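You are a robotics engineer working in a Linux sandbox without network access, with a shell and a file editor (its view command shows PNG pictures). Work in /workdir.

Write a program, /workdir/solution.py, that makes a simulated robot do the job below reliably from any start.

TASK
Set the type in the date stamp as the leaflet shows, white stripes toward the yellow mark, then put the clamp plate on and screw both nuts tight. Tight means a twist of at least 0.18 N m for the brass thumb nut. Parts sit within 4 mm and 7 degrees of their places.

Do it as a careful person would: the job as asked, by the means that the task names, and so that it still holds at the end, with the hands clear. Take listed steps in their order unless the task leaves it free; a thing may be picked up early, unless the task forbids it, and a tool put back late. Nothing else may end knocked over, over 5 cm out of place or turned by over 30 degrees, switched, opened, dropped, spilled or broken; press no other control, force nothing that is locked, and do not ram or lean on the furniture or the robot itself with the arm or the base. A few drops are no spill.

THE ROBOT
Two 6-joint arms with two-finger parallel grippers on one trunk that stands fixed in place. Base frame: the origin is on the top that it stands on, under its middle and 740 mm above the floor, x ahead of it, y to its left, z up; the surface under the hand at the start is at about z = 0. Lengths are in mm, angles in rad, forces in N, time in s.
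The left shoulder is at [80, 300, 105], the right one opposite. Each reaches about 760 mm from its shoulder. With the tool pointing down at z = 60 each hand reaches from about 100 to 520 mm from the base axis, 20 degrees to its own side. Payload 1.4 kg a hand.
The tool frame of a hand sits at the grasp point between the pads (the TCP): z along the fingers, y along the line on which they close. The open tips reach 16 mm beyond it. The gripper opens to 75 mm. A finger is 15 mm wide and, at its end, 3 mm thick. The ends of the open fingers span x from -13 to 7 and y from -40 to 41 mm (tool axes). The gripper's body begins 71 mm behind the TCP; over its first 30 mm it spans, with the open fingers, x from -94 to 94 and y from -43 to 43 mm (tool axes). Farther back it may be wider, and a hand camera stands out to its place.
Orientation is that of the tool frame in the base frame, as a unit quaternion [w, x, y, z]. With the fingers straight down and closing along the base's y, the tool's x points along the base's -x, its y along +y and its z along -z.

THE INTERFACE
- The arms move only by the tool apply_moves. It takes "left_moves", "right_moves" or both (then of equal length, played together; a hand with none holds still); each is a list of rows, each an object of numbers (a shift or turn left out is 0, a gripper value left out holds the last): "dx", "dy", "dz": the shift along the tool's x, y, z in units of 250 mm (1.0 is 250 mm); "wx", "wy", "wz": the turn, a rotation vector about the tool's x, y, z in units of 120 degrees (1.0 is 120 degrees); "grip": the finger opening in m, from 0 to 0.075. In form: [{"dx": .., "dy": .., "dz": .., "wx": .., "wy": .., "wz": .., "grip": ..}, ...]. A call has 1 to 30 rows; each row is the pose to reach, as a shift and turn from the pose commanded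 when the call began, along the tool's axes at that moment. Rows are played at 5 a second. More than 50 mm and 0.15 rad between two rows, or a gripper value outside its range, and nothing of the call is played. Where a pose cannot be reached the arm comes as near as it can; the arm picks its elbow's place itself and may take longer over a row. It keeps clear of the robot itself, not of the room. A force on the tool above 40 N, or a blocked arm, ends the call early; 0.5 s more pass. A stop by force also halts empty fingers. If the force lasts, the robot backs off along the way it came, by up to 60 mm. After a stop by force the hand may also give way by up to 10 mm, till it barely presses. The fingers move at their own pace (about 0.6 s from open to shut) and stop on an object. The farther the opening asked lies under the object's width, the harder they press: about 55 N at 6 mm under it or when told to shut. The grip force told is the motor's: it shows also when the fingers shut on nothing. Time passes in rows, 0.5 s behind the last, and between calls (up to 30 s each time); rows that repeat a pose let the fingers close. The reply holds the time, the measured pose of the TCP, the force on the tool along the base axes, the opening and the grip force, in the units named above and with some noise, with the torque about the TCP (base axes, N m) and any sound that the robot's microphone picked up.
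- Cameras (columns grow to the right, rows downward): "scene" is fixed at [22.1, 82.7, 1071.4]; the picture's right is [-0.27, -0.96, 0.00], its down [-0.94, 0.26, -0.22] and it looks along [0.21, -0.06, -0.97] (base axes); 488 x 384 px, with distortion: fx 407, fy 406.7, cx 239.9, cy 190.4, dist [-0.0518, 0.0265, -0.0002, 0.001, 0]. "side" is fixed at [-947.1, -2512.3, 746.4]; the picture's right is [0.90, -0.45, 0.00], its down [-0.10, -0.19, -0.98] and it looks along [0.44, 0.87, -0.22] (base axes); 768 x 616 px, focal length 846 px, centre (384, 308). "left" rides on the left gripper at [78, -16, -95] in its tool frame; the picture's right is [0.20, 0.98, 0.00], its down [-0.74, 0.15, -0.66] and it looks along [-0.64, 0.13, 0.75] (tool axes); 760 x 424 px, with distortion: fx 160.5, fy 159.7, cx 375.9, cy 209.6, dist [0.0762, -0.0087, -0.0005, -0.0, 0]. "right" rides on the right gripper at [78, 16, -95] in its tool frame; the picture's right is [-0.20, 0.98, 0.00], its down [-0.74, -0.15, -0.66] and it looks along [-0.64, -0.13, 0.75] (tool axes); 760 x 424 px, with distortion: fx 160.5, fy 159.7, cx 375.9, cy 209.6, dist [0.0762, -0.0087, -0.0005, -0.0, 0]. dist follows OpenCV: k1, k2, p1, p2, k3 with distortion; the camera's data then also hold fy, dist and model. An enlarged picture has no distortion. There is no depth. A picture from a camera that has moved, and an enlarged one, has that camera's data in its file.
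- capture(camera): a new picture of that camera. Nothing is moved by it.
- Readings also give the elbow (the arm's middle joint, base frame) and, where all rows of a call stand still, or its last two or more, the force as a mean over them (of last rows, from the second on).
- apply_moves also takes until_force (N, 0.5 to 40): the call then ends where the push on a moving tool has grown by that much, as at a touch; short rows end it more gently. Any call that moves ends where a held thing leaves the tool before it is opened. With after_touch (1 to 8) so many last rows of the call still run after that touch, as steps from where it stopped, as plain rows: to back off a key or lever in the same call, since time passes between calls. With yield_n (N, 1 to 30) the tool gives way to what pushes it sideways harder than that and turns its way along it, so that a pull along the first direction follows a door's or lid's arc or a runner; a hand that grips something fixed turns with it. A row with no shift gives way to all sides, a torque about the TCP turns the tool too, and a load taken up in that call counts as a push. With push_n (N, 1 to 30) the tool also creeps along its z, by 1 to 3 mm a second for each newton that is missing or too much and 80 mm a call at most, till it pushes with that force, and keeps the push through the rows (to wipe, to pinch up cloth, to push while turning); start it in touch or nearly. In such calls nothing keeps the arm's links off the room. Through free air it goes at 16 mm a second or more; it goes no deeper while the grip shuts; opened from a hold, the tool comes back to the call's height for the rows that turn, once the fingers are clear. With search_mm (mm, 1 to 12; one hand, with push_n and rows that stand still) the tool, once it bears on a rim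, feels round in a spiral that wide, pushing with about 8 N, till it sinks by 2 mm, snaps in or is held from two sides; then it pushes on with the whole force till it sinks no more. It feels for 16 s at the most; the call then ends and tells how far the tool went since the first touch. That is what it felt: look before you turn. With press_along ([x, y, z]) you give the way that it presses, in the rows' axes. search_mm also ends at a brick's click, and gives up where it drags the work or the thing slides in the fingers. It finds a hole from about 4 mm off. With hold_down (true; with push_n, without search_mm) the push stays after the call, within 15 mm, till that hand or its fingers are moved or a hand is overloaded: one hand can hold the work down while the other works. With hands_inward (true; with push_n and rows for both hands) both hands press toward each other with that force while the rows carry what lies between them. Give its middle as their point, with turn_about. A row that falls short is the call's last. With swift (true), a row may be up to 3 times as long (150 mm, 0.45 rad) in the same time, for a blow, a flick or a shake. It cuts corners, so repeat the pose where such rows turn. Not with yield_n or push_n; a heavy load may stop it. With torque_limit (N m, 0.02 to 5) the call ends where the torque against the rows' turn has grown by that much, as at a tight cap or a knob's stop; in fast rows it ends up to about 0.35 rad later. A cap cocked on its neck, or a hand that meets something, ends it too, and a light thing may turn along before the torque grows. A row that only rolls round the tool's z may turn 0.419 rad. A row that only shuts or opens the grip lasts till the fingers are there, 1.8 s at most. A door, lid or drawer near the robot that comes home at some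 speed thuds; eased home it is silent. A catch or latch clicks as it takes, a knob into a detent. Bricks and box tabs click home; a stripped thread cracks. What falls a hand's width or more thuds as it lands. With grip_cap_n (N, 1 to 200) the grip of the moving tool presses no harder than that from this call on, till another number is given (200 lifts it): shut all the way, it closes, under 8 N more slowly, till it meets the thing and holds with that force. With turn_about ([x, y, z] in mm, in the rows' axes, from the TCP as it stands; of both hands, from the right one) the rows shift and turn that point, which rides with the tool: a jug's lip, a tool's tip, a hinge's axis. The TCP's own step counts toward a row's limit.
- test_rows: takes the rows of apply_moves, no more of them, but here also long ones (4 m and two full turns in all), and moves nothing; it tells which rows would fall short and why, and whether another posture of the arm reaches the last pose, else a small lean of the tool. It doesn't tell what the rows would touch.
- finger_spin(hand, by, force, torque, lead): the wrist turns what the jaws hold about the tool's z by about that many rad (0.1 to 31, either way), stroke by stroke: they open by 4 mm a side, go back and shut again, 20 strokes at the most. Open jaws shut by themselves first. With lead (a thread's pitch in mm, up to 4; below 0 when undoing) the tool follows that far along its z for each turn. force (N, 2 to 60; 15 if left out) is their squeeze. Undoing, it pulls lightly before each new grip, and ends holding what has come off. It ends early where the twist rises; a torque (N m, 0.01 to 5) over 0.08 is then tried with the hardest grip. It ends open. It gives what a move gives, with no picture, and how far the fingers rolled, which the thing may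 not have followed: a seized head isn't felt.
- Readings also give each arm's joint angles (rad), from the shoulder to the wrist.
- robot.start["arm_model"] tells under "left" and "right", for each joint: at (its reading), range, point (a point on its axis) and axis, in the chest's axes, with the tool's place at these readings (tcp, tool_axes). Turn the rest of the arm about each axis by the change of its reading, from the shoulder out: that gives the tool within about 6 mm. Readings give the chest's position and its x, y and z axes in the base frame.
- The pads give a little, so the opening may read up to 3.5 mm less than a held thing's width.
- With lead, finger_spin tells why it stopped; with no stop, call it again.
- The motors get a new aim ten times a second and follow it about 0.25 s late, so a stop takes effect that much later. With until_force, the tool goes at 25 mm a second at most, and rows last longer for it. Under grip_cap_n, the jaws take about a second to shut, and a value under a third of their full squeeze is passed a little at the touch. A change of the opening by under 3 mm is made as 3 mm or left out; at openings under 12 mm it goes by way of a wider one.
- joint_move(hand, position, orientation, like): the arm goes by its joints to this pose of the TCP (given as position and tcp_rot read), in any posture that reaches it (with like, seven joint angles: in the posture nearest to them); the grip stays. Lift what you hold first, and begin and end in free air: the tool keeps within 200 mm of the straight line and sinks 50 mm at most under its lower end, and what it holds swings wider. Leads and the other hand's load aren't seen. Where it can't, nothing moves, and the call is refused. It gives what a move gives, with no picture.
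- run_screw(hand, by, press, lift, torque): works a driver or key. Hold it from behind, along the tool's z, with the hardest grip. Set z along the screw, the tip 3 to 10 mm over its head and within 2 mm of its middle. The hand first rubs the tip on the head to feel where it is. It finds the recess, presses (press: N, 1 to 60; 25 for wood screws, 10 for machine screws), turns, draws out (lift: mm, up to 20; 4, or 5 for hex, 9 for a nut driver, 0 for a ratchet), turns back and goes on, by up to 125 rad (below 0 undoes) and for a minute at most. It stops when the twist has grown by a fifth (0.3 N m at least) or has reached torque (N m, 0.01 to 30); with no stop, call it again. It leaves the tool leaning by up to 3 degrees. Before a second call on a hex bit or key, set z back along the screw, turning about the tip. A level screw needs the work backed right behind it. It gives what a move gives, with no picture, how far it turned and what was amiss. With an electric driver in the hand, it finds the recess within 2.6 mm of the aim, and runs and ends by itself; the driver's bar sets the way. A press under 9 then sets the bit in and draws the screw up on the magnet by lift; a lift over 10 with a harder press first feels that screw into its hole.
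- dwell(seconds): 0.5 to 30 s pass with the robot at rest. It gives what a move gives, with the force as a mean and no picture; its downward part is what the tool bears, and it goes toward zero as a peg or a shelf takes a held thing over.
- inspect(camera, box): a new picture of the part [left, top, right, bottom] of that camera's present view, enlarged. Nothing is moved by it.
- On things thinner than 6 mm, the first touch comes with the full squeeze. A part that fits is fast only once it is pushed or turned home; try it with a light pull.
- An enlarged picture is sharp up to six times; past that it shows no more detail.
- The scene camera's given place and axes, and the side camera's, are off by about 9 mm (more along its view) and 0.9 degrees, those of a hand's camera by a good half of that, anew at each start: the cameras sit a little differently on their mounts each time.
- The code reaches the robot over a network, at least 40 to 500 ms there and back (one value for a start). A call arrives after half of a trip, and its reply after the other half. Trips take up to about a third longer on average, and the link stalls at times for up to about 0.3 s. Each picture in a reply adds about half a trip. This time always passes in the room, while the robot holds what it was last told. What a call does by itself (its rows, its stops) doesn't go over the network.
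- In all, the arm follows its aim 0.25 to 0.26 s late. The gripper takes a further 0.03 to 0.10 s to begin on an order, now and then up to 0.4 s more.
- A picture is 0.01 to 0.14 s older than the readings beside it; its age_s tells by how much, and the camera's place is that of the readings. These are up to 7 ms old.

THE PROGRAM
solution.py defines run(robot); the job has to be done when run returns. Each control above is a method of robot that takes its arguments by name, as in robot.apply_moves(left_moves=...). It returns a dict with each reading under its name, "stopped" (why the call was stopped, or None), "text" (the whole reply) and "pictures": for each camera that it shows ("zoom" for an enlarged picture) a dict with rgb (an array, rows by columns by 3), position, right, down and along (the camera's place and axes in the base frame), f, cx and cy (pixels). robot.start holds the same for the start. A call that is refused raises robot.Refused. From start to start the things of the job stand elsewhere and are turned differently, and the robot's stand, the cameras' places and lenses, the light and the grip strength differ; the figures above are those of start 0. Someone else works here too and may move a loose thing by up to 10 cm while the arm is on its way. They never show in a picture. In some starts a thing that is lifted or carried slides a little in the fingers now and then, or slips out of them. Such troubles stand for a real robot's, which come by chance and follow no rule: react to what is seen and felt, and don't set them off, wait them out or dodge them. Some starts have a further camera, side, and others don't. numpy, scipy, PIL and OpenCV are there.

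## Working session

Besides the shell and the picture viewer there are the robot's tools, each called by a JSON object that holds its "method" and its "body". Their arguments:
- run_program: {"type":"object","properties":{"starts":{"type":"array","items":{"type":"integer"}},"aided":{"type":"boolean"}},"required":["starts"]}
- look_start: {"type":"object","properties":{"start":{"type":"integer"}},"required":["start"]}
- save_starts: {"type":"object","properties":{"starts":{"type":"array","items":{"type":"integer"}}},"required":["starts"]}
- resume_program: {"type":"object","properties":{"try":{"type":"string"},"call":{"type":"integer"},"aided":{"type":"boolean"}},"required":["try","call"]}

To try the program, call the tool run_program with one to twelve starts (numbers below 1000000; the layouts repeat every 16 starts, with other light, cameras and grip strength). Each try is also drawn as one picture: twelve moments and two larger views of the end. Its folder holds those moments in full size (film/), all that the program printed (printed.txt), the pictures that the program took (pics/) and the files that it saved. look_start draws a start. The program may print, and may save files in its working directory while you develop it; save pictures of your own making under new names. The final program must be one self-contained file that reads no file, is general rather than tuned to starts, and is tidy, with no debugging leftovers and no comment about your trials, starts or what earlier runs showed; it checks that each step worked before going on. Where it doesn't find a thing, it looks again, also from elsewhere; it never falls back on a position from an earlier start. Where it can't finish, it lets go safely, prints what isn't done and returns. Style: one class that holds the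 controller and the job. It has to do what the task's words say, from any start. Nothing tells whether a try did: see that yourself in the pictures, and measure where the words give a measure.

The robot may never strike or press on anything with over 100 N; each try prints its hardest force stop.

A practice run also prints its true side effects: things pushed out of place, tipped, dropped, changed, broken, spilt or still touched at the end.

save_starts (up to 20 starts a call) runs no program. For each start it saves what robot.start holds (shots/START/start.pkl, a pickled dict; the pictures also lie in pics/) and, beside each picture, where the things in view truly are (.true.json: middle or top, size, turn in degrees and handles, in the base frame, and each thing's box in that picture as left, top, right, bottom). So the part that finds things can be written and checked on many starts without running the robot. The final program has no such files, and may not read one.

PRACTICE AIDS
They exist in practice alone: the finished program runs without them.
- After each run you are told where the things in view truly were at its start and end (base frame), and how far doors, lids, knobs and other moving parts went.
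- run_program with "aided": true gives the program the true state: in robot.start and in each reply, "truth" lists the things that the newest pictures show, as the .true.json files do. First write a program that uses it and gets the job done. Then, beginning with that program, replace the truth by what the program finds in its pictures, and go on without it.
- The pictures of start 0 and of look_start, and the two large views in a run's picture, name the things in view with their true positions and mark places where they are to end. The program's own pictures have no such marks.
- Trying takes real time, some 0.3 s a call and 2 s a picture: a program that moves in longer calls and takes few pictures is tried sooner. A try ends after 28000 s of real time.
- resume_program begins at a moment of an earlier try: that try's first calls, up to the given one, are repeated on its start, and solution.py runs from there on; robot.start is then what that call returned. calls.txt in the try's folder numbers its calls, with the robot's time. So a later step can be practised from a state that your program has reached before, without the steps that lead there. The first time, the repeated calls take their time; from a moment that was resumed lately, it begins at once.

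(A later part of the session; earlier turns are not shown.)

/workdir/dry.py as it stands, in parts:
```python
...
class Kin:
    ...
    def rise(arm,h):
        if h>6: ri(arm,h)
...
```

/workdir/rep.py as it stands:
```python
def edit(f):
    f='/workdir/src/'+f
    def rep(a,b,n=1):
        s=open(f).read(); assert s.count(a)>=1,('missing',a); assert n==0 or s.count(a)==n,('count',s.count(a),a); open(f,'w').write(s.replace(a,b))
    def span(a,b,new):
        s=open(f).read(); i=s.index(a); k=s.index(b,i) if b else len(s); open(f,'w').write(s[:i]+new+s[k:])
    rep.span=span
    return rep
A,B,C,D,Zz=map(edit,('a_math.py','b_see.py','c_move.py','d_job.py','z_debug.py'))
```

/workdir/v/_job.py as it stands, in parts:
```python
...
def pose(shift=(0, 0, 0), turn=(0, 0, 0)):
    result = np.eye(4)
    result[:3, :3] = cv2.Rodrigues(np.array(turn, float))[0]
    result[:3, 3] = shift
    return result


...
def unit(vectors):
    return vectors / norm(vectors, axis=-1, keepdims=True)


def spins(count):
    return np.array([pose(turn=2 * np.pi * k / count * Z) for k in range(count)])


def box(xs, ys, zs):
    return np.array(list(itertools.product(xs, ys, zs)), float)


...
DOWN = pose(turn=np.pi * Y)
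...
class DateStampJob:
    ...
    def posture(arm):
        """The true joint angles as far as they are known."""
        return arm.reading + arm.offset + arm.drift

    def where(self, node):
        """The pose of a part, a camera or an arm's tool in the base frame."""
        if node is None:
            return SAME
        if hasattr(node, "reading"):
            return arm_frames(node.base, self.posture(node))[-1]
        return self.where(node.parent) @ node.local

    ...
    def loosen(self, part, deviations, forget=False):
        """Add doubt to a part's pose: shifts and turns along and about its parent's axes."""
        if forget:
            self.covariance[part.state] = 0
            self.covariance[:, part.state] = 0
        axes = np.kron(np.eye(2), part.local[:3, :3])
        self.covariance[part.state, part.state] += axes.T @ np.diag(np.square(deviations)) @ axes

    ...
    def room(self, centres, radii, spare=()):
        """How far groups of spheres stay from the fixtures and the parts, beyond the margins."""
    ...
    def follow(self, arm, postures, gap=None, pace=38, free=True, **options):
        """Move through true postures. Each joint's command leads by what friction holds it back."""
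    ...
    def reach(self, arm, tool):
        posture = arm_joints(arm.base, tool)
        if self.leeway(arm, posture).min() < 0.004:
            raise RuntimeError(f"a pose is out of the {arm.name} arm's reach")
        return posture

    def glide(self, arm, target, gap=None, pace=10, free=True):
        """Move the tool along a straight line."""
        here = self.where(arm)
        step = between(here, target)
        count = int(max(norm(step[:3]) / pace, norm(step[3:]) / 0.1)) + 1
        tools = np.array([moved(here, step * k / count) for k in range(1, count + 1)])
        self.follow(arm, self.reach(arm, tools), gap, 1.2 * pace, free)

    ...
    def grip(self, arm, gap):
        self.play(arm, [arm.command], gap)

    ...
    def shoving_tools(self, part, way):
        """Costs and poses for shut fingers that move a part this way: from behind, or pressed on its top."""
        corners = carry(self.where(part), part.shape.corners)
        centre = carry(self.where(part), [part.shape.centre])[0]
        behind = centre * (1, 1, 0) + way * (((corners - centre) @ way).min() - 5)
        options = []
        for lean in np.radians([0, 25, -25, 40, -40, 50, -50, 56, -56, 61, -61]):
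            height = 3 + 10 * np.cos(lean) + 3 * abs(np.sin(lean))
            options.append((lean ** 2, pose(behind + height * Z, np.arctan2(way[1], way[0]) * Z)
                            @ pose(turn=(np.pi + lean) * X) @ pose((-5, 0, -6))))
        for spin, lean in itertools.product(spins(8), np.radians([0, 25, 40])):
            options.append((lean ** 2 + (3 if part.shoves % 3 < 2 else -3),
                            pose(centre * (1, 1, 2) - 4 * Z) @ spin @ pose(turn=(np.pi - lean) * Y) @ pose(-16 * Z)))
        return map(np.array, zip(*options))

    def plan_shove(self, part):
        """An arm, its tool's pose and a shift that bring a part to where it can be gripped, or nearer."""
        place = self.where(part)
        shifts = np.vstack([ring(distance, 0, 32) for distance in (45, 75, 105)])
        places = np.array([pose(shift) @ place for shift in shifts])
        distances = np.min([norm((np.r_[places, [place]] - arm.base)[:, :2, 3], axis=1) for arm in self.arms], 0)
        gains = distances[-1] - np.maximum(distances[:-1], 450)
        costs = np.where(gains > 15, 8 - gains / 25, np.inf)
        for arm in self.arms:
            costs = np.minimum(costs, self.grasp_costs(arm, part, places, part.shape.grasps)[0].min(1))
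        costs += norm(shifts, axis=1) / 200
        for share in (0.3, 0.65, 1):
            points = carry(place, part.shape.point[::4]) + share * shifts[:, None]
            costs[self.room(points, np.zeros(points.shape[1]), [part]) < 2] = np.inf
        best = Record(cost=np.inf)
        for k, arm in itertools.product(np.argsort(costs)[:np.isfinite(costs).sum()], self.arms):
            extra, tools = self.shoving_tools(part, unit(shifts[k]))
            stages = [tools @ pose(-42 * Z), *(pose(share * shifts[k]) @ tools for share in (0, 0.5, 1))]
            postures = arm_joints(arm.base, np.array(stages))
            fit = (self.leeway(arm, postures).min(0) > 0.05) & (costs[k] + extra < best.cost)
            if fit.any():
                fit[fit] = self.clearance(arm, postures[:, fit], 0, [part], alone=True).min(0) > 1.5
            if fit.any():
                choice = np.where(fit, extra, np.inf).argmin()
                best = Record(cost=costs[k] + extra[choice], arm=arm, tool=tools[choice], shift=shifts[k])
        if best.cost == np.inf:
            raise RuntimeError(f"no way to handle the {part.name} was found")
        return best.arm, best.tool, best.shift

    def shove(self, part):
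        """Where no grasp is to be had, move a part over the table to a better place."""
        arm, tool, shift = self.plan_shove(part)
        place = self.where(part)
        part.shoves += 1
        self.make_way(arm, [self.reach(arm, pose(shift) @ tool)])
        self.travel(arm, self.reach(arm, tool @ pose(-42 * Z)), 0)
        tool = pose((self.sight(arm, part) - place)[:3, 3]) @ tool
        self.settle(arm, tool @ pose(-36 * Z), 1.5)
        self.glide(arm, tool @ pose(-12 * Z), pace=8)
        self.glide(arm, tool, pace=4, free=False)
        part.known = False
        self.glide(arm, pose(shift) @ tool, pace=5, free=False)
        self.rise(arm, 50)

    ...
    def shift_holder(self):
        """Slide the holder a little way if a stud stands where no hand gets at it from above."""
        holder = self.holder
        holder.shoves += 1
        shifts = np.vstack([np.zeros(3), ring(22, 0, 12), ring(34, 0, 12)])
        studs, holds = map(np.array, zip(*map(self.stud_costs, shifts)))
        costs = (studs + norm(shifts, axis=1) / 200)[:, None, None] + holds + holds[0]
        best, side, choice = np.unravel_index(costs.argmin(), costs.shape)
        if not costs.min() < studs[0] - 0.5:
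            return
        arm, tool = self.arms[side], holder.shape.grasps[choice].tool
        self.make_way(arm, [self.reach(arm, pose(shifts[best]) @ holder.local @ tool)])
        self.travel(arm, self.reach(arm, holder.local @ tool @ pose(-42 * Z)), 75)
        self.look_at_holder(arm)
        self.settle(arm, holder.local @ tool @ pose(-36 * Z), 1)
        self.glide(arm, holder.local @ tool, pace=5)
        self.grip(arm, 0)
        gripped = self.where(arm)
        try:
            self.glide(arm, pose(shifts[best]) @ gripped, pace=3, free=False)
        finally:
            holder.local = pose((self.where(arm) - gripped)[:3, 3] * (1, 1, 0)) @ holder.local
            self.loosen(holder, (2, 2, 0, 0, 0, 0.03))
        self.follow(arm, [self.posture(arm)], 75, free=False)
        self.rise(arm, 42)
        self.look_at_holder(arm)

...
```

```bash
cd /workdir; awk '$1==332' runs/040_start121/trace.txt | cut -c1-220; grep INSTALL runs/040_start119/trace.txt | tail -2 | cut -c1-70; python3 - <<'E'
from rep import *
D.span("        gripped = self.where(arm)\n","        self.rise(arm, 42)","""        start, gripped, way = holder.local, self.where(arm), unit(shifts[best])
        self.loosen(holder, (2, 2, 0, 0, 0, 0.03))
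        for lead in np.arange(4, norm(shifts[best]) + 40, 4):    # the hand takes some of the weight
            self.follow(arm, [self.reach(arm, pose(lead * way + min(lead, 7) * Z) @ gripped)], free=False)
            holder.local = pose((self.where(arm) - gripped)[:3, 3] * (1, 1, 0)) @ start
            if ((holder.local - start)[:3, 3] - shifts[best]) @ way > -2:
                break
        self.follow(arm, [self.posture(arm)], free=False)
        self.grip(arm, 75)
""")
D.span("        for spin, lean in itertools.product(spins(8), np.radians([0, 25, 40])):","        return map(np.array, zip(*options))","""        press = 0.5 if part in self.nuts else 3    # a block that is dragged by its top may topple
        leans = np.radians([(0, 0, 0), (0, 25, 0), (0, 40, 0), *box((50, -50, 56, -56, 61, -61), [0], [0])])
        for spin, lean in itertools.product(spins(12), leans):
            options.append((lean @ lean + (press if part.shoves % 3 < 2 else -press),
                            pose(centre * (1, 1, 2) - 4 * Z) @ spin @ DOWN @ pose(turn=-lean) @ pose(-16 * Z)))
""")
D("""        costs += norm(shifts, axis=1) / 200
""","""        costs += norm(shifts, axis=1) / 200 + 2 * np.exp(-self.room(places[:, None, :3, 3], np.zeros(1), [part]) / 40)
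""")
D("self.glide(arm, tool @ pose(-12 * Z), pace=8)","self.glide(arm, pose(14 * Z) @ tool, pace=8)")
E
time python3 dry.py 7 3
```

```text
 332 p126  381.2     follow left [226.8 196.1  26.3] err [-10.   16.    1.2] mrad [11. -5. 11. 55. 40.  3.] [0 1 0 0 1 0] gap 62.1 F [-5.2, 9.4, -1.7] M 0.08
 362 p123  388.2 INSTALL clamp plate call 362 offsets [array([-0.1,  0
 391 p130  417.2 INSTALL nut 1 call 391 offsets [array([-0.1,  0.5, -0
The type is set and both nuts are tight.
7 sim 446 cpu 21 20 redday:r0 redmon:l24 redyea:l24 redwor:r42 redwor:r0 blueda:l11 bluemo:r12 bluemo:r11 blueye:l42 blueye:r11 bluewo:r0 clampp:r0 DRAG:r50 [-74.  74.   0.] nut1:l42 nut1:r0 r27/0 r35/0 nut2:r24 r18/24 r18/24
The type is set and both nuts are tight.
3 sim 457 cpu 10 21 redday:l0 redmon:r24 redmon:l0 redyea:l24 redyea:l0 redwor:r42 redwor:l0 blueda:l0 bluemo:r12 bluemo:l0 PUSH:r50 [-14.  69.   0.] blueye:l42 blueye:l0 bluewo:l12 clampp:r20 nut1:r0 r27/0 l35/0 nut2:l0 l27/0 l36/0
real	0m31.010s
user	0m50.303s
sys	0m2.921s
```

```bash
cd /workdir && ls && wc -l src/*.py && ls runs | tail -20
```

```text
__pycache__
build.py
ck.py
d1.txt
d2.txt
d3.txt
dev.py
dry.py
dry2.py
dryall.sh
e1.py
e2.py
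e3.py
e4.py
e5.py
ev.py
hooks
kin1.py
lagdata.py
lay.py
m1.py
m2.py
m3.py
mont.py
off.py
pics
pv.py
rep.py
replay.py
rf.py
runs
shots
sn.py
snap
solution.py
src
start0
t1.py
t10.py
t11.py
t12.py
t13.py
t14.py
t15.py
t16.py
t17.py
t18.py
t19.py
t2.py
t20.py
t21.py
t22.py
t23.py
t24.py
t25.py
t26.py
t27.py
t28.py
t29.py
t3.py
t30.py
t31.py
t32.py
t33.py
t34.py
t35.py
t36.py
t37.py
t38.py
t39.py
t4.py
t40.py
t41.py
t42.py
t43.py
t44.py
t45.py
t46.py
t47.py
t48.py
t49.py
t5.py
t6.py
t7.py
t8.py
t9.py
tb.sh
tips.py
tr.sh
v
   348 src/a_math.py
   662 src/b_see.py
   389 src/c_move.py
   611 src/d_job.py
   111 src/z_debug.py
  2121 total
038_start106
038_start108
038_start109
038_start111
038_start96
038_start97
038_start99
039_start99
040_start112
040_start113
040_start114
040_start115
040_start116
040_start117
040_start119
040_start120
040_start121
040_start122
040_start124
040_start127
```

```bash
cd /workdir && cat src/a_math.py
```

```text
"""Set the type in the date stamp, put the clamp plate on and screw both nuts tight.

One Kalman filter holds the poses of the parts together with the errors of the cameras and of the
joint readings; it is fed by fitting the parts' outlines to enlarged pictures.  A small planner
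chooses hand and grasp, and sets a part down to take it anew where no single grasp will do.
Lengths are in mm, angles in rad, and poses are 4 x 4 matrices.
"""
import itertools
from types import SimpleNamespace as Record

import cv2
import numpy as np
from numpy.linalg import inv, norm
from scipy.spatial import ConvexHull
from scipy.spatial.transform import Rotation

X, Y, Z = np.eye(3)
SAME = np.eye(4)


# ---------------------------------------------------------------------------------- geometry

def pose(shift=(0, 0, 0), turn=(0, 0, 0)):
    result = np.eye(4)
    result[:3, :3] = cv2.Rodrigues(np.array(turn, float))[0]
    result[:3, 3] = shift
    return result


def moved(frame, step):
    """The frame after a step (shift, rotation vector) along its own axes."""
    return frame @ pose(step[:3], step[3:])


def between(first, second):
    """The step that takes one frame to another."""
    change = inv(first) @ second
    return np.r_[change[:3, 3], Rotation.from_matrix(change[:3, :3]).as_rotvec()]


def adjoint(local):
    """The matrix that turns a small step of a frame into that of a frame riding on it."""
    result = np.kron(np.eye(2), local[:3, :3].T)
    result[:3, 3:] = local[:3, :3].T @ np.cross(local[:3, 3], np.eye(3))
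    return result


def carry(frame, points):
    return np.asarray(points) @ np.swapaxes(frame[..., :3, :3], -1, -2) + frame[..., None, :3, 3]


def unit(vectors):
    return vectors / norm(vectors, axis=-1, keepdims=True)


def spins(count):
    return np.array([pose(turn=2 * np.pi * k / count * Z) for k in range(count)])


def box(xs, ys, zs):
    return np.array(list(itertools.product(xs, ys, zs)), float)


def rectangle(xs, ys, z):
    return box(xs, ys, [z])[[0, 1, 3, 2]]


def ring(radius, height, count=24):
    return carry(spins(count), [[radius, 0, height]])[:, 0]


def apart(centres, radii, other_centres, other_radii):
    """The least distance between two groups of spheres, for one such pair or many."""
    distances = norm(centres[..., :, None, :] - other_centres[..., None, :, :], axis=-1)
    return (distances - radii[:, None] - other_radii).min((-1, -2))


def outside(obstacles, centres, radii):
    """How far groups of spheres stay out of solids that are given as (planes, margin)."""
    points = np.c_[centres.reshape(-1, 3), np.ones(centres.size // 3)].T.astype(np.float32)
    room = np.min([(planes.astype(np.float32) @ points).max(0) - margin
                   for planes, margin in obstacles], 0)
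    return (room.reshape(centres.shape[:-1]) - radii).min(-1)


def solid(points):
    """The planes (outward normal, offset) that bound the convex hull of the points."""
    return np.unique(ConvexHull(points).equations.round(5), axis=0)


def entry(planes, eye, points, margin=0.0):
    """Where rays from the eye enter a solid: 1 at the points, infinite where they miss it."""
    gap = margin - planes @ np.r_[eye, 1]
    rate = (points - eye) @ planes[:, :3].T + 1e-9
    first = np.where(rate < 0, gap / rate, 0).max(-1)
    last = np.where(rate > 0, gap / rate, np.inf).min(-1)
    return np.where(first < last, first, np.inf)


# --------------------------------------------------------------------------------- the robot

UPPER_ARM, FOREARM, WRIST, HAND, OFFSET = 264.0, (245.0, 0.0, 60.0), 73.95, 166.3, 44.0
LINKS = [((0, 0, 0), Z), ((20, 0, 0), Y), ((0, 0, UPPER_ARM), Y), (FOREARM, Y),
         ((WRIST, 0, 0), Z), ((0, 0, 0), X)]
FLANGE = pose((HAND, 0, -OFFSET), np.pi / 2 * Y)
DOWN = pose(turn=np.pi * Y)
JOINT_ZERO = np.array([0, 0, np.pi / 2, 0, np.pi / 2, 0])
JOINT_SIGNS = {"left": (-1, 1, 1, 1, 1, -1), "right": (1, 1, 1, 1, -1, 1)}
# First guess of reading minus command for falling and for rising joints; refined as the arm moves.
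JOINT_LAG = 1e-3 * np.array([[4, 13, 11, 9, 7, 6], [-4, -9, -9, -7, -6, -6]])
FOLDED, RAISED = np.array([[0, -0.35, 0.32, 1.25, 0, 0], [0, -0.35, -0.35, 1.3, 0, 0]])
# A finger's cross sections: z, least and greatest x, thickness.
FINGER = [(16, -5.5, 5.1, 2.9), (13.6, -8.3, 5.15, 3.3), (-9, -25.7, 5.7, 7), (-50, -58, 10, 21),
          (-71, -90, 10, 21)]
# The mast between the arms leans back from its foot and bears a head.
MAST = [np.vstack([ring(50, 0, 12), ring(50, 55, 12), ring(36, 90, 12)]),
        np.vstack([ring(20, 90, 8), ring(20, 545, 8) - 180 * X]),
        np.vstack([ring(20, 545, 8) - 180 * X, box((-200, -80), (-40, 40), (625, 710))])]
BASE_PLATE = box((-37, 37), (-101, 101), (-105, -93))
# How far the robot keeps a hand from the spheres of an upper arm, from the elbow down to the foot.
GUARDS = np.array([0, 0, 0, 0, 8, 34, 20])


def arm_frames(base, joints):
    """The frames of the six joints and of the tool, for one posture or many."""
    joints = np.asarray(joints)
    frames = [base]
    for k, (offset, axis) in enumerate(LINKS):
        angle = joints[..., k, None, None]
        cross = np.pad(np.cross(np.eye(3), axis), (0, 1))
        frames.append(frames[-1] @ (pose(offset) + np.sin(angle) * cross
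                                    + (1 - np.cos(angle)) * (cross @ cross)))
    return frames[1:] + [frames[-1] @ FLANGE]


def arm_joints(base, tool):
    """The elbow-up posture for one tool pose or many; NaN beyond the arm's length."""
    along, across = tool[..., :3, 2], tool[..., :3, 0]
    centre = tool[..., :3, 3] - HAND * along - OFFSET * across - base[:3, 3]
    swing = np.arctan2(centre[..., 1], centre[..., 0])
    ahead = np.stack([np.cos(swing), np.sin(swing), 0 * swing], -1)
    aside = np.cross(Z, ahead)
    bend = np.arcsin(np.clip((along * aside).sum(-1), -1, 1))
    pitch = np.arctan2(-along[..., 2], (along * ahead).sum(-1))
    out = norm(centre[..., :2], axis=-1) - LINKS[1][0][0] - WRIST * np.cos(pitch)
    up = centre[..., 2] + WRIST * np.sin(pitch)
    span = np.hypot(out, up)
    cosine = (UPPER_ARM ** 2 + span ** 2 - norm(FOREARM) ** 2) / (2 * UPPER_ARM * span)
    shoulder = np.arctan2(out, up) - np.arccos(np.where(abs(cosine) < 1, cosine, np.nan))
    forearm = np.arctan2(FOREARM[2], FOREARM[0]) - np.arctan2(
        up - UPPER_ARM * np.cos(shoulder), out - UPPER_ARM * np.sin(shoulder))
    below = -np.sin(pitch)[..., None] * ahead - np.cos(pitch)[..., None] * Z
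    roll = np.arctan2((across * np.cross(along, below)).sum(-1), (across * below).sum(-1))
    return np.stack([swing, shoulder, forearm - shoulder, pitch - forearm, bend, roll], -1)


def finger_points(sections, side, gap):
    return np.vstack([box((back, front), side * (gap / 2 + np.array([0, thick])), [z])
                      for z, back, front, thick in sections])


def hand_spheres(side, gap):
    """Spheres (x, y, z, radius) in the tool frame that cover fingers, gripper and camera."""
    finger = [(3.5, 14.5, 1.5), (-4.5, 14.5, 1.5), (3, 7, 2.7), (-4, 7, 2.7), (-11, 7, 2.7),
              (2, -4, 4), (-8, -4, 4), (-18, -4, 4), (1, -19, 7), (-13, -19, 7), (-27, -19, 7),
              (0, -38, 11), (-20, -38, 11), (-40, -38, 11), (-4, -58, 14), (-34, -58, 14),
              (-60, -60, 14), (-83, -62, 16)]
    spheres = [(x, s * (gap / 2 + 0.8 * r), z, r) for s in (-1, 1) for x, z, r in finger]
    spheres += [(x, y, -90, 23) for x in (-74, -44, -12) for y in (-24, 24)]
    spheres += [(-OFFSET, 0, -128, 40), (10, -8 * side, -132, 16), (45, -12 * side, -118, 16),
                (80, -16 * side, -97, 20)]
    return np.array(spheres)


# --------------------------------------------------------------------------------- the parts

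SLOT_FLOOR, HOLDER_TOP, STUD_TOP, STUD_X, SLOT_Y = 20.0, 30.0, 47.0, 104.0, 15.0
BLOCK_HEIGHT, PLATE_THICKNESS, NUT_HEIGHT = 33.0, 8.0, 14.0
# A nut takes the thread this high over the plate. The twist (N m) that it is given is twice the
# 0.18 asked, as the torque is reckoned from the motors.
THREAD_LENGTH, THREAD_PITCH, NUT_TWIST = 6.0, 1.0, 0.36
# The leaflet's steps: the red row away from the yellow mark, then the blue one, each from the
# left as seen from the mark.
ROWS = {"red": SLOT_Y, "blue": -SLOT_Y}
BLOCK_LENGTHS = {"year": 36, "month": 28, "day": 19, "word": 46}
# The short blocks go in first, while there is room beside them for the fingers.
SETTING_ORDER = ("day", "month", "year", "word")
# For each kind of edge: the mix of red, green and blue that drops across it from inside to
# outside (None where any change counts), how large a drop is a clear one as a share of the
# picture's brightness, and how much the edge has to say on whether a fit is right.
EDGE_KINDS = {"red": ((1, -1.15, 0), 0.15, 1), "blue": ((-1, 0, 1), 0.15, 1),
              "brass": ((0.5, 0.5, -1.25), 0.15, 0.15), "dark": ((-0.33, -0.33, -0.33), 0.25, 1),
              "hollow": ((-0.33, -0.33, -0.33), 0.07, 1), "rim": ((0.33, 0.33, 0.33), 0.1, 1),
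              "steel": ((0.33, 0.33, 0.33), 0.15, 1), "face": (None, 0.12, 1),
              "bore": (None, 0.07, 2)}


def tints(rgb, level):
    """For each colour of the parts, where the pixels have it."""
    red, green, blue = np.moveaxis(np.log(rgb + 8), -1, 0)
    return {"red": (red - green > 0.45) & (green - blue < 0.45), "blue": blue - red > 0.25,
            "brass": (green - blue > 0.7) & (red - green < 0.7),
            "dark": rgb.mean(-1) < 0.65 * level}


def hull_edges(points, kind):
    """Edges of a convex body; each is in outline where just one of its faces is seen."""
    hull = ConvexHull(points)
    faces = hull.equations
    return [(*points[np.delete(hull.simplices[i], k)], faces[i], faces[j],
             faces[i, :3] + faces[j, :3], kind)
            for i, others in enumerate(hull.neighbors) for k, j in enumerate(others)
            if i < j and faces[i, :3] @ faces[j, :3] < 0.999]


def flat_edges(corners, kind, up=1):
    """Edges of a polygon that lies in a top face, or in a bottom face."""
    face, never = up * np.r_[Z, -corners[0, 2]], np.array([0, 0, 0, -1])
    return [(a, b, face, never, (a + b) / 2 - corners.mean(0), kind)
            for a, b in zip(corners, np.roll(corners, 1, 0))]


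def make_shape(colour, bodies, edges, spacing, rounding=0.0):
    """A union of convex bodies with points along its edges."""
    samples = []
    for a, b, *rest in edges:
        count = max(1, round(norm(b - a) / spacing))
        samples += [(a + (b - a) * (k + 0.5) / count, (b - a) / count, *rest) for k in range(count)]
    point, stride, face, other_face, outward, kind = map(np.array, zip(*samples))
    corners = np.vstack(bodies)
    low, high = corners.min(0) - rounding, corners.max(0) + rounding
    return Record(colour=colour, corners=corners, rounding=rounding, top=bodies[0][:, 2].max(),
                  centre=(low + high) / 2, radius=norm(high - low) / 2,
                  solids=[solid(body) - [0, 0, 0, rounding] for body in bodies],
                  bounds=solid(corners) - [0, 0, 0, rounding], point=point, stride=stride,
                  face=face, other_face=other_face, outward=outward, kind=kind,
                  grasps=[], rests=[SAME], twins=SAME[None], mark=None, guesses=[SAME])


def make_grasps(closing, width, point, pinch, leans):
    """Grasps that put the tool's point `pinch` on `point`, leaning about the closing line."""
    return [Record(tool=pose(point, turn * Z) @ pose(turn=np.radians(lean) * Y) @ DOWN
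                   @ pose(-np.array(pinch)), width=width)
            for turn in closing for lean in leans]


def block_shape(colour, length):
    inner = np.array([-1, 1]) * (length / 2 - 0.8)
    bodies = [box(inner, (-8.2, 8.2), (0.8, 9.2)), box(inner, (-6.2, 6.2), (0.8, BLOCK_HEIGHT - 0.8))]
    shape = make_shape(colour, bodies, [e for b in bodies for e in hull_edges(b, colour)], 1.6, 0.8)
    leans, from_below = (0, -12, 12, 24, 34, 42, 48, -24, -42, 66, -66), (132, -132, 156, -156, 180)
    for lean in leans:    # the fingertips stay above the foot
        height = 23.5 + 4.5 * abs(np.sin(np.radians(lean)))
        shape.grasps += make_grasps((0, np.pi), 14, (0, 0, height), (-5, 0, 8), [lean])
    shape.grasps += make_grasps((0, np.pi), 18, (0, 0, 5), (-5, 0, 8), from_below)
    shape.grasps += make_grasps((np.pi / 2, -np.pi / 2), length, (0, 0, 17), (0, 0, 13), leans + from_below)
    lying = [(1.66 * X), (-1.66 * X), (np.pi / 2 * Y), (-np.pi / 2 * Y), (np.pi * X)]
    for turn in lying:
        points = carry(pose(turn=turn), shape.corners)
        shape.rests.append(pose((*-points.mean(0)[:2], 0.8 - points[:, 2].min()), turn))
    shape.mark = Record(y=7.1, half=0.3 * length, z=23, plain=14, height=4.5, mix=(0, 1, 0))
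    return shape


def nut_shape():
    """A knurled wheel on a hub. The knurl mirrors what is round it; the flat faces show better."""
    wheel = np.vstack([ring(12.8, 4), ring(12.8, NUT_HEIGHT)])
    hub = np.vstack([ring(8, 0, 8), ring(8, 4, 8)])
    edges = (hull_edges(wheel, "brass")
             + flat_edges(ring(12.35, NUT_HEIGHT), "face") + flat_edges(ring(3.3, NUT_HEIGHT, 12), "bore")
             + flat_edges(ring(12.35, 4), "face", -1) + flat_edges(ring(7.8, 0), "bore", -1))
    shape = make_shape("brass", [wheel, hub], edges, 2)
    leans = (0, -12, 12, 18, 24, 34, 42, 48, -24, -42, 132, 140, -132, -140)
    shape.grasps = make_grasps([0], 26, (0, 0, 7), (0, 0, 12), leans)
    shape.rests += [pose((0, 0, 12.8), np.pi / 2 * Y) @ pose(-7 * Z), pose(NUT_HEIGHT * Z, np.pi * Y)]
    shape.twins = spins(24)
    return shape


def plate_shape(seated=False):
    """A frame with two windows; once it is seated, the type fills them and only its rim shows."""
    spans = [((-122, -66), (-29, 29)), ((66, 122), (-29, 29)), ((-122, 122), (-29, -22.75)),
             ((-122, 122), (22.75, 29)), ((-122, 122), (-7.25, 7.25))]
    bodies = [box(*np.array([xs, ys, (0, PLATE_THICKNESS)]) + (1, -1)) for xs, ys in spans]
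    edges = [edge for body in bodies for edge in hull_edges(body, "dark")]
    if seated:
        edges = [(a, b, *rest) for a, b, *rest in hull_edges(np.vstack(bodies), "dark")
                 if max(a[2], b[2]) > 2 or a[0] == b[0]]    # the long sides are mirrored in the holder
        edges += flat_edges(rectangle((-121, 121), (-28, 28), PLATE_THICKNESS - 1), "face")
    shape = make_shape("dark", bodies, edges, 3, 1.0)
    shape.grasps = make_grasps([0], 58, (0, 0, 1.5), (0, 0, 16), (0, -10, 10, 20, -20, 30))
    shape.twins = spins(2)
    return shape


def holder_shape():
    edges = flat_edges(rectangle((-122, 122), (-31, 31), HOLDER_TOP), "rim")
    for y in ROWS.values():
        edges += flat_edges(rectangle((-66, 66), (y - 9.8, y + 9.8), HOLDER_TOP), "hollow")
    studs = [box((x - 3, x + 3), (-3, 3), (HOLDER_TOP, STUD_TOP)) for x in (-STUD_X, STUD_X)]
    shape = make_shape("grey", [box((-122, 122), (-31, 31), (0, HOLDER_TOP)), *studs], edges, 3)
    shape.grasps = make_grasps((0, np.pi), 62, (0, 0, 8), (-3, 0, 16), (0, -12, 12, 24))
    shape.mark = Record(y=31.3, half=52, z=12, plain=26, height=10, mix=(0, 1, -1))
    return shape


def stud_shape():
    """What shows of a stud above the clamp plate."""
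    body = np.vstack([ring(3, HOLDER_TOP + PLATE_THICKNESS, 12), ring(3, STUD_TOP - 0.8, 12),
                      ring(2.2, STUD_TOP, 12)])
    shape = make_shape("steel", [body], hull_edges(body, "steel"), 0.5)
    shape.guesses += [pose(shift) for shift in ring(2.5, 0, 6)]
    return shape


def fingertip_shape(gap):
    bodies = [finger_points(FINGER[:3], side, gap) for side in (-1, 1)]
    edges = [e for b in bodies for e in hull_edges(b, "dark") if max(e[0][2], e[1][2]) > 0]
    return make_shape("dark", bodies, edges, 0.8)


def lattice(xs, ys, z, weights):
    """Template points for a search: x, y, z and the weights of greyness and of darkness."""
    return [(x, y, z, *weights) for x in xs for y in ys]


def slab_template(z, weights, bare):
    """The holder or the plate; unless it is bare, only its ends count."""
    xs = np.linspace(-112, 112, 9) if bare else np.array([-114, -98, -82, 82, 98, 114])
    against = -0.9 * np.array(weights)
    return np.array(lattice(xs, (-24, 0, 24), z, weights) + lattice(xs, (-42, 42), z, against)
                    + lattice((-134, 134), np.linspace(-24, 24, 5), z, against))


def leaflet_template():
    """A pale sheet that slopes up from the table, with rows of dark pictures on it."""
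    xs = np.linspace(-190, 190, 11)
    rows = [(xs, z, (0.5, -0.5)) for z in (18, 96, 140)]
    rows += [(xs, 208, (0.5, 0)), ((-70, -40, -10, 20, 85, 115, 145, 175), 60, (0, 1.6)),
             ((125, 155, 185), 178, (0, 1.2))]
    sheet = [point for row, z, weights in rows for point in lattice(row, [0.59 * z - 96], z, weights)]
    return np.array(sheet + lattice(xs, [-114], 0, (-1.4, 0))
                    + lattice((-232, 232), (-95, -70), 0, (-1.6, 0)))


LEAFLET = np.vstack([box((-210, 210), (-97, 97), [0]), box((-210, 210), (55, 70), [266])])
```

```bash
cd /workdir && sed -n 1,340p src/b_see.py
```

```text
class DateStampJob:
    """The controller (estimating, seeing, moving, planning) and the job that is done with it."""

    def __init__(self, robot):
        self.robot = robot
        self.random = np.random.default_rng(0)
        self.covariance = np.zeros((0, 0))
        self.nodes = []
        self.lenses = robot.start["pictures"]
        place = self.given_pose(self.lenses["scene"])
        self.cameras = {"scene": self.add_node("scene camera", None, place, 12, 0.013)}
        self.arms = [self.add_arm("left", 1), self.add_arm("right", -1)]
        self.holder = self.add_part("holder", holder_shape(), [])
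        self.blocks = []
        for colour, y in ROWS.items():
            ends = dict(zip(BLOCK_LENGTHS, np.cumsum(list(BLOCK_LENGTHS.values()))))
            for name in SETTING_ORDER:
                length = BLOCK_LENGTHS[name]
                place = pose((ends[name] - length / 2 - max(ends.values()) / 2, y, SLOT_FLOOR))
                self.blocks.append(self.add_part(f"{colour} {name} block",
                                                 block_shape(colour, length), [place]))
        self.plate = self.add_part("clamp plate", plate_shape(), [pose(HOLDER_TOP * Z)])
        studs = [pose((x, 0, HOLDER_TOP + PLATE_THICKNESS)) for x in (-STUD_X, STUD_X)]
        self.nuts = [self.add_part(f"nut {k}", nut_shape(), studs) for k in (1, 2)]
        self.parts = [self.holder, *self.blocks, self.plate, *self.nuts]
        # Fixed obstacles: bounding planes and the distance to keep from them.
        self.mast = [(solid(points), 16) for points in MAST]
        self.body = self.mast + [(solid(carry(arm.base, BASE_PLATE)), 3) for arm in self.arms]
        self.fixtures = {}
        self.leaflet = None
        self.table = None
        self.tight = []

    # ------------------------------------------------------------------------- estimating

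    def add_state(self, deviations):
        known = len(self.covariance)
        self.covariance = np.pad(self.covariance, (0, len(deviations)))
        self.covariance[known:, known:] = np.diag(np.square(deviations))
        return slice(known, known + len(deviations))

    def add_node(self, name, parent, local, shift_error, turn_error):
        """A frame whose pose on its parent (a part, an arm, or None for the base) is estimated."""
        state = self.add_state(np.repeat([shift_error, turn_error], 3))
        node = Record(name=name, parent=parent, local=local, state=state)
        self.nodes.append(node)
        return node

    def add_part(self, name, shape, places):
        part = self.add_node(name, None, SAME, 1, 1)
        vars(part).update(shape=shape, places=places, known=False, upset=False, facing=0, failures=[],
                          shoves=0)
        return part

    def add_arm(self, name, side):
        ranges = np.delete(self.robot.start["arm_model"][name]["range"], 2, 0)
        lowest, highest = np.sort((ranges.T - JOINT_ZERO) * JOINT_SIGNS[name], 0)
        lowest[2] = -1.08    # the elbow stays bent
        arm = Record(name=name, side=side, base=pose((60, 300 * side, 105)), lowest=lowest,
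                     highest=highest, offset=np.zeros(6), drift=np.zeros(6),
                     offsets=self.add_state([0.03] * 6), drifts=self.add_state([0.004] * 6),
                     lag=JOINT_LAG.copy(), rising=np.ones(6, int), held=None, astray=True,
                     refusals=[])
        self.read(arm, self.robot.start)
        arm.command = arm.reading
        arm.pictured = (arm.reading, arm.rising)
        arm.mount = pose((77.8, -16.1 * side, -95.1))
        along = unit(np.array([-0.643, 0.1335 * side, 0.7543]))
        right = unit(np.cross(along, Z))
        arm.mount[:3, :3] = np.c_[right, np.cross(along, right), along]
        self.cameras[name] = self.add_node(name + " camera", arm, arm.mount, 4.5, 0.007)
        return arm

    def read(self, arm, reply):
        tool = pose(reply[arm.name + "_position"])
        tool[:3, :3] = Rotation.from_quat(np.roll(reply[arm.name + "_tcp_rot"], -1)).as_matrix()
        arm.reading = arm_joints(arm.base, tool)
        arm.gap, arm.angles = reply[arm.name + "_finger_gap"], reply[arm.name + "_joint angles"]
        arm.twist = reply[arm.name + "_moment"][2]

    @staticmethod
    def posture(arm):
        """The true joint angles as far as they are known."""
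        return arm.reading + arm.offset + arm.drift

    def where(self, node):
        """The pose of a part, a camera or an arm's tool in the base frame."""
        if node is None:
            return SAME
        if hasattr(node, "reading"):
            return arm_frames(node.base, self.posture(node))[-1]
        return self.where(node.parent) @ node.local

    def sensitivity(self, node):
        """How that pose changes with the filter's state."""
        result = np.zeros((6, len(self.covariance)))
        if hasattr(node, "reading"):
            *frames, tool = arm_frames(node.base, self.posture(node))
            result[:, node.offsets] = result[:, node.drifts] = np.transpose(
                [adjoint(inv(frame) @ tool)[:, 3:] @ axis for frame, (_, axis) in zip(frames, LINKS)])
        elif node is not None:
            result = adjoint(node.local) @ self.sensitivity(node.parent)
            if node.state is not None:
                result[:, node.state] += np.eye(6)
        return result

    def expectation(self, part, camera):
        """A part's pose as seen from a camera, with its sensitivity and its covariance."""
        seen = inv(self.where(camera)) @ self.where(part)
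        slope = self.sensitivity(part) - adjoint(seen) @ self.sensitivity(camera)
        return seen, slope, slope @ self.covariance @ slope.T

    def loosen(self, part, deviations, forget=False):
        """Add doubt to a part's pose: shifts and turns along and about its parent's axes."""
        if forget:
            self.covariance[part.state] = 0
            self.covariance[:, part.state] = 0
        axes = np.kron(np.eye(2), part.local[:3, :3])
        self.covariance[part.state, part.state] += axes.T @ np.diag(np.square(deviations)) @ axes

    def attach(self, part, parent, place, deviations):
        """Note that a part now rides on `parent`, at about this pose in the base frame."""
        part.parent, part.local, part.known = parent, inv(self.where(parent)) @ place, True
        self.loosen(part, deviations, forget=True)

    def relabel(self, part, twin):
        """Describe a part by a frame in which it looks the same."""
        part.local = part.local @ twin
        self.covariance[part.state] = adjoint(twin) @ self.covariance[part.state]
        self.covariance[:, part.state] = self.covariance[:, part.state] @ adjoint(twin).T

    def absorb(self, part, camera, fit):
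        """The iterated Kalman update with a fitted outline."""
        total = np.zeros(len(self.covariance))
        for _ in range(3):
            seen, slope, spread = self.expectation(part, camera)
            gain = self.covariance @ slope.T @ inv(np.eye(6) + fit.information @ spread)
            step = gain @ (fit.information @ (between(seen, fit.seen) + slope @ total) + fit.pull) - total
            total += step
            for node in self.nodes:
                node.local = moved(node.local, step[node.state])
            for arm in self.arms:
                arm.offset, arm.drift = arm.offset + step[arm.offsets], arm.drift + step[arm.drifts]
        self.covariance -= gain @ fit.information @ slope @ self.covariance
        self.covariance = (self.covariance + self.covariance.T) / 2

    def age(self, arm):
        """Sag and backlash change with the posture and with the way that each joint last went."""
        reading, rising = arm.pictured
        travel = norm(arm.reading - reading)
        kept = np.exp(-travel)
        arm.drift = kept * arm.drift
        self.covariance[arm.drifts] *= kept
        self.covariance[:, arm.drifts] *= kept
        self.covariance[arm.drifts, arm.drifts] += np.diag(
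            0.004 ** 2 * (1 - kept ** 2 + (rising != arm.rising)) + min(travel + 0.0005, 0.0015) ** 2)
        arm.pictured = (arm.reading, arm.rising)

    # ----------------------------------------------------------------------------- seeing

    @staticmethod
    def given_pose(picture):
        result = pose(picture["position"])
        axes = np.c_[picture["right"], picture["down"], picture["along"]]
        result[:3, :3] = Rotation.from_matrix(axes).as_matrix()
        return result

    def lens_pixels(self, name, points):
        """Where points in a camera's frame lie in its plain, distorted picture."""
        lens = self.lenses[name]
        matrix = np.array([[lens["f"], 0, lens["cx"]], [0, lens.get("fy", lens["f"]), lens["cy"]], Z])
        rays = np.c_[np.clip(points[:, :2] / np.maximum(points[:, 2:], 1), -2, 2), np.ones(len(points))]
        return cv2.projectPoints(rays, np.zeros(3), np.zeros(3), matrix,
                                 np.array(lens.get("dist", [0] * 5), float))[0][:, 0]

    def photo(self, name, points=None, border=0, corner=None):
        """An undistorted picture: of all in view, enlarged round some points, or of one corner."""
        camera = self.cameras[name]
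        size = np.array(self.lenses[name]["rgb"].shape[1::-1])
        low, high = np.zeros(2), size
        if corner is not None:
            low = 0.44 * size * corner
            high = low + 0.56 * size
        if points is not None:
            points = np.vstack([points + step for step in np.r_[np.eye(3), -np.eye(3)] * border])
            pixels = np.clip(self.lens_pixels(name, carry(inv(self.where(camera)), points)), 0, size)
            half = size * np.clip((np.ptp(pixels, axis=0) / size).max(), 1 / 6, 1) / 2
            middle = np.clip((pixels.min(0) + pixels.max(0)) / 2, half, size - half)
            low, high = middle - half, middle + half
        reply = self.robot.inspect(camera=name, box=[int(v) for v in (*low, *high)])
        picture = reply["pictures"]["zoom"]
        arm = camera.parent
        if arm is not None:
            arm.reading = arm_joints(arm.base, self.given_pose(picture) @ inv(arm.mount))
            self.age(arm)
        rgb = cv2.GaussianBlur(picture["rgb"].astype(np.float32), (0, 0), 0.7)
        return Record(name=name, camera=camera, rgb=rgb, f=picture["f"],
                      level=np.percentile(rgb.mean(2), 65), size=np.array(rgb.shape[1::-1]),
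                      centre=np.array([picture["cx"], picture["cy"]]))

    @staticmethod
    def pixels(view, points):
        return points[..., :2] / np.maximum(points[..., 2:], 1) * view.f + view.centre

    @staticmethod
    def sample(image, pixels):
        grid = pixels.reshape(len(pixels), -1, 2).astype(np.float32)
        values = cv2.remap(image, grid, None, cv2.INTER_LINEAR, borderMode=cv2.BORDER_REPLICATE)
        return values.reshape(pixels.shape[:-1] + image.shape[2:])

    def ground(self, view, pixel, height):
        """The point at that height in the base frame which a pixel shows."""
        camera = self.where(view.camera)
        ray = camera[:3, :3] @ np.r_[(pixel - view.centre) / view.f, 1]
        return camera[:3, 3] + ray * (height - camera[2, 3]) / min(ray[2], -1e-3)

    def behind_robot(self, camera, points, margin=0):
        """Which points a camera can't see for the arms, its own fingers or the mast."""
        eye = self.where(camera)[:3, 3]
        rays, lengths = unit(points - eye), norm(points - eye, axis=1)
        hidden = np.zeros(len(points), bool)
        for planes, _ in self.mast:
            hidden |= entry(planes, eye, points, margin) < 1
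        for arm in self.arms:
            centres, radii = self.spheres(arm, self.posture(arm), arm.gap)
            if camera.parent is arm:
                keep = (norm(centres - eye, axis=1) > radii + 55) & (radii > 20)
                centres, radii = centres[keep], radii[keep]
                to_tool = inv(self.where(arm))
                for side, sections in itertools.product((-1, 1), (FINGER[:3], FINGER[2:])):
                    planes = solid(finger_points(sections, side, arm.gap))
                    hidden |= entry(planes @ to_tool, eye, points, 1.2) < 1
            along = rays @ (centres - eye).T
            near = ((centres - eye) ** 2).sum(1) - along ** 2 < (radii + margin) ** 2
            hidden |= (near & (along > 0) & (along < lengths[:, None])).any(1)
        return hidden

    def hidden(self, part, camera, points):
        """Which points are covered, or stand against something of the part's own colour."""
        if part.name == "fingertips":
            return np.zeros(len(points), bool)
        eye = self.where(camera)[:3, 3]
        hidden = self.behind_robot(camera, points)
        if "leaflet" in self.fixtures:
            hidden |= entry(self.fixtures["leaflet"][0], eye, points) < 1
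        for other in self.parts:
            if other.known and other is not (self.holder if part.name == "stud" else part):
                to_other = inv(self.where(other))
                limit = np.inf if other.shape.colour == part.shape.colour else 1
                margin = -2 if other is self.holder and part is self.plate else 0.8
                for planes in other.shape.solids:
                    hidden |= entry(planes @ to_other, eye, points, margin) < limit
        return hidden

    def outline(self, part, view, seen):
        """The points of a part's outline that a picture should show if it has this pose."""
        shape, eye = part.shape, inv(seen)[:, 3]
        keep = (shape.face @ eye > 0) != (shape.other_face @ eye > 0)
        point, kind = shape.point[keep], shape.kind[keep]
        across = np.cross(unit(point - eye[:3]), shape.stride[keep])
        out = unit(across) * np.sign((across * shape.outward[keep]).sum(1))[:, None]
        point = point + shape.rounding * out
        probe = point + 0.7 * out
        free = np.all([entry(planes, eye[:3], probe) == np.inf for planes in shape.solids], 0)
        in_camera = carry(seen, point)
        pixel = self.pixels(view, in_camera)
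        keep = ((free | (kind != shape.colour)) & (in_camera[:, 2] > 15)
                & (pixel > 4).all(1) & (pixel < view.size - 5).all(1))
        scale = view.f / np.maximum(in_camera[:, 2], 1)
        weight = np.minimum(norm(across, axis=1) * scale / 4, 1) * [EDGE_KINDS[name][2] for name in kind]
        whole = weight[free | (kind != shape.colour)].sum()
        keep[keep] = ~self.hidden(part, view.camera, carry(self.where(view.camera) @ seen, probe[keep]))
        normal = (out @ seen[:3, :3].T)[keep, :2]
        scale = scale[keep] / norm(normal, axis=1)
        slope = np.c_[out, np.cross(point, out)][keep] * scale[:, None]
        if shape.colour == "brass":
            slope[:, 5] = 0
        return Record(pixel=pixel[keep], normal=unit(normal), slope=slope, scale=scale,
                      kind=kind[keep], weight=weight[keep], share=weight[keep].sum() / whole)

    def edge_scores(self, view, outline, reach):
        """Along each outline point's normal: how clear an edge is at each pixel, and its exact place."""
        steps = np.arange(-reach - 3, reach + 4)
        normal = outline.normal[:, None, None]
        grid = (outline.pixel[:, None, None] + normal * steps[:, None, None]
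                + normal[..., ::-1] * [1, -1] * np.array([[-2], [0], [2]]))
        profile = self.sample(view.rgb, grid).mean(2)
        drop = (profile[:, :-4] + profile[:, 1:-3] - profile[:, 3:-1] - profile[:, 4:]) / (2 * view.level)
        inside = tints(profile[:, :-6], view.level)
        strength = np.zeros(drop.shape[:2])
        allowed = np.ones((len(drop), 2 * reach + 1), bool)
        for kind, (mix, clear, _) in EDGE_KINDS.items():
            rows = outline.kind == kind
            strength[rows] = (drop[rows] @ mix if mix else norm(drop[rows], axis=2)) / clear
            if kind == "rim":
                strength[rows] = np.hypot(strength[rows], drop[rows] @ (-0.9, 0, 1.1) / 0.05)
            if kind in inside:
                allowed[rows] = inside[kind][rows]
        before, here, after = strength[:, :-2], strength[:, 1:-1], strength[:, 2:]
        peak = allowed & (here >= before) & (here > after) & (here > 0.35)
        exact = steps[3:-3] + 0.5 * (before - after) / np.minimum(before - 2 * here + after, -1e-9)
        return np.where(peak, here / (here + 0.7), 0).astype(np.float32), np.where(peak, exact, 0)

    def rough_fit(self, part, view, seen, spread):
        """Search the likely poses for the one whose outline meets most edges."""
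        outline = self.outline(part, view, seen)
        if len(outline.pixel) < 12:
            return seen
        wander = np.sqrt(((outline.slope @ spread) * outline.slope).sum(1).mean())
        reach = int(np.clip(4 * wander + 4, 8, 110))
        scores = self.edge_scores(view, outline, reach)[0]
        weight = 60 * outline.weight / outline.weight.sum()
        mean, cover, firmness = np.zeros(6), 1.5 * spread, inv(spread)
        for blur in np.geomspace(max(wander / 2.5, 1.5), 1.2, 8):
            table = np.minimum(cv2.GaussianBlur(scores, (0, 1), blur) * 2.5 * blur, 0.8)
            steps = mean + self.random.normal(size=(700, 6)) @ np.linalg.cholesky(cover).T
            columns = np.clip(np.rint(steps @ outline.slope.T).astype(int) + reach, 0, 2 * reach)
            merit = table[np.arange(len(table)), columns] @ weight - (steps @ firmness * steps).sum(1) / 4
            best = steps[np.argsort(-merit)[:30]]
            mean, cover = best[:10].mean(0), 1.3 * np.cov(best.T) + 0.05 * cover
        return moved(seen, mean)

    def fit(self, part, view, expected, spread):
        """Fit a part's outline to a picture, near the pose expected; None if it doesn't show."""
        spread = spread + np.diag(np.repeat([0.3, 0.003], 3) ** 2)
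        seen, firmness = self.rough_fit(part, view, expected, spread), inv(spread)
        for tolerance in (4, 2.5, 1.5, 1):
            outline = self.outline(part, view, seen)
            if outline.weight.sum() < 8:
                return None
            scores, places = self.edge_scores(view, outline, 12)
            width = tolerance * np.hypot(0.7, 0.2 * outline.scale)
            best = (scores / (1 + (places / width[:, None] / 1.5) ** 4)).argmax(1)
            score, miss = (table[np.arange(len(best)), best] for table in (scores, places))
            trust = (score > 0) * outline.weight / (0.3 ** 2 + (0.15 * outline.scale) ** 2)
            trust *= min(1, 20 / outline.weight.sum())
            step = np.zeros(6)
            for _ in range(3):
                error = miss - outline.slope @ step
                weighted = outline.slope.T * trust / (1 + (error / width) ** 2) ** 2
```

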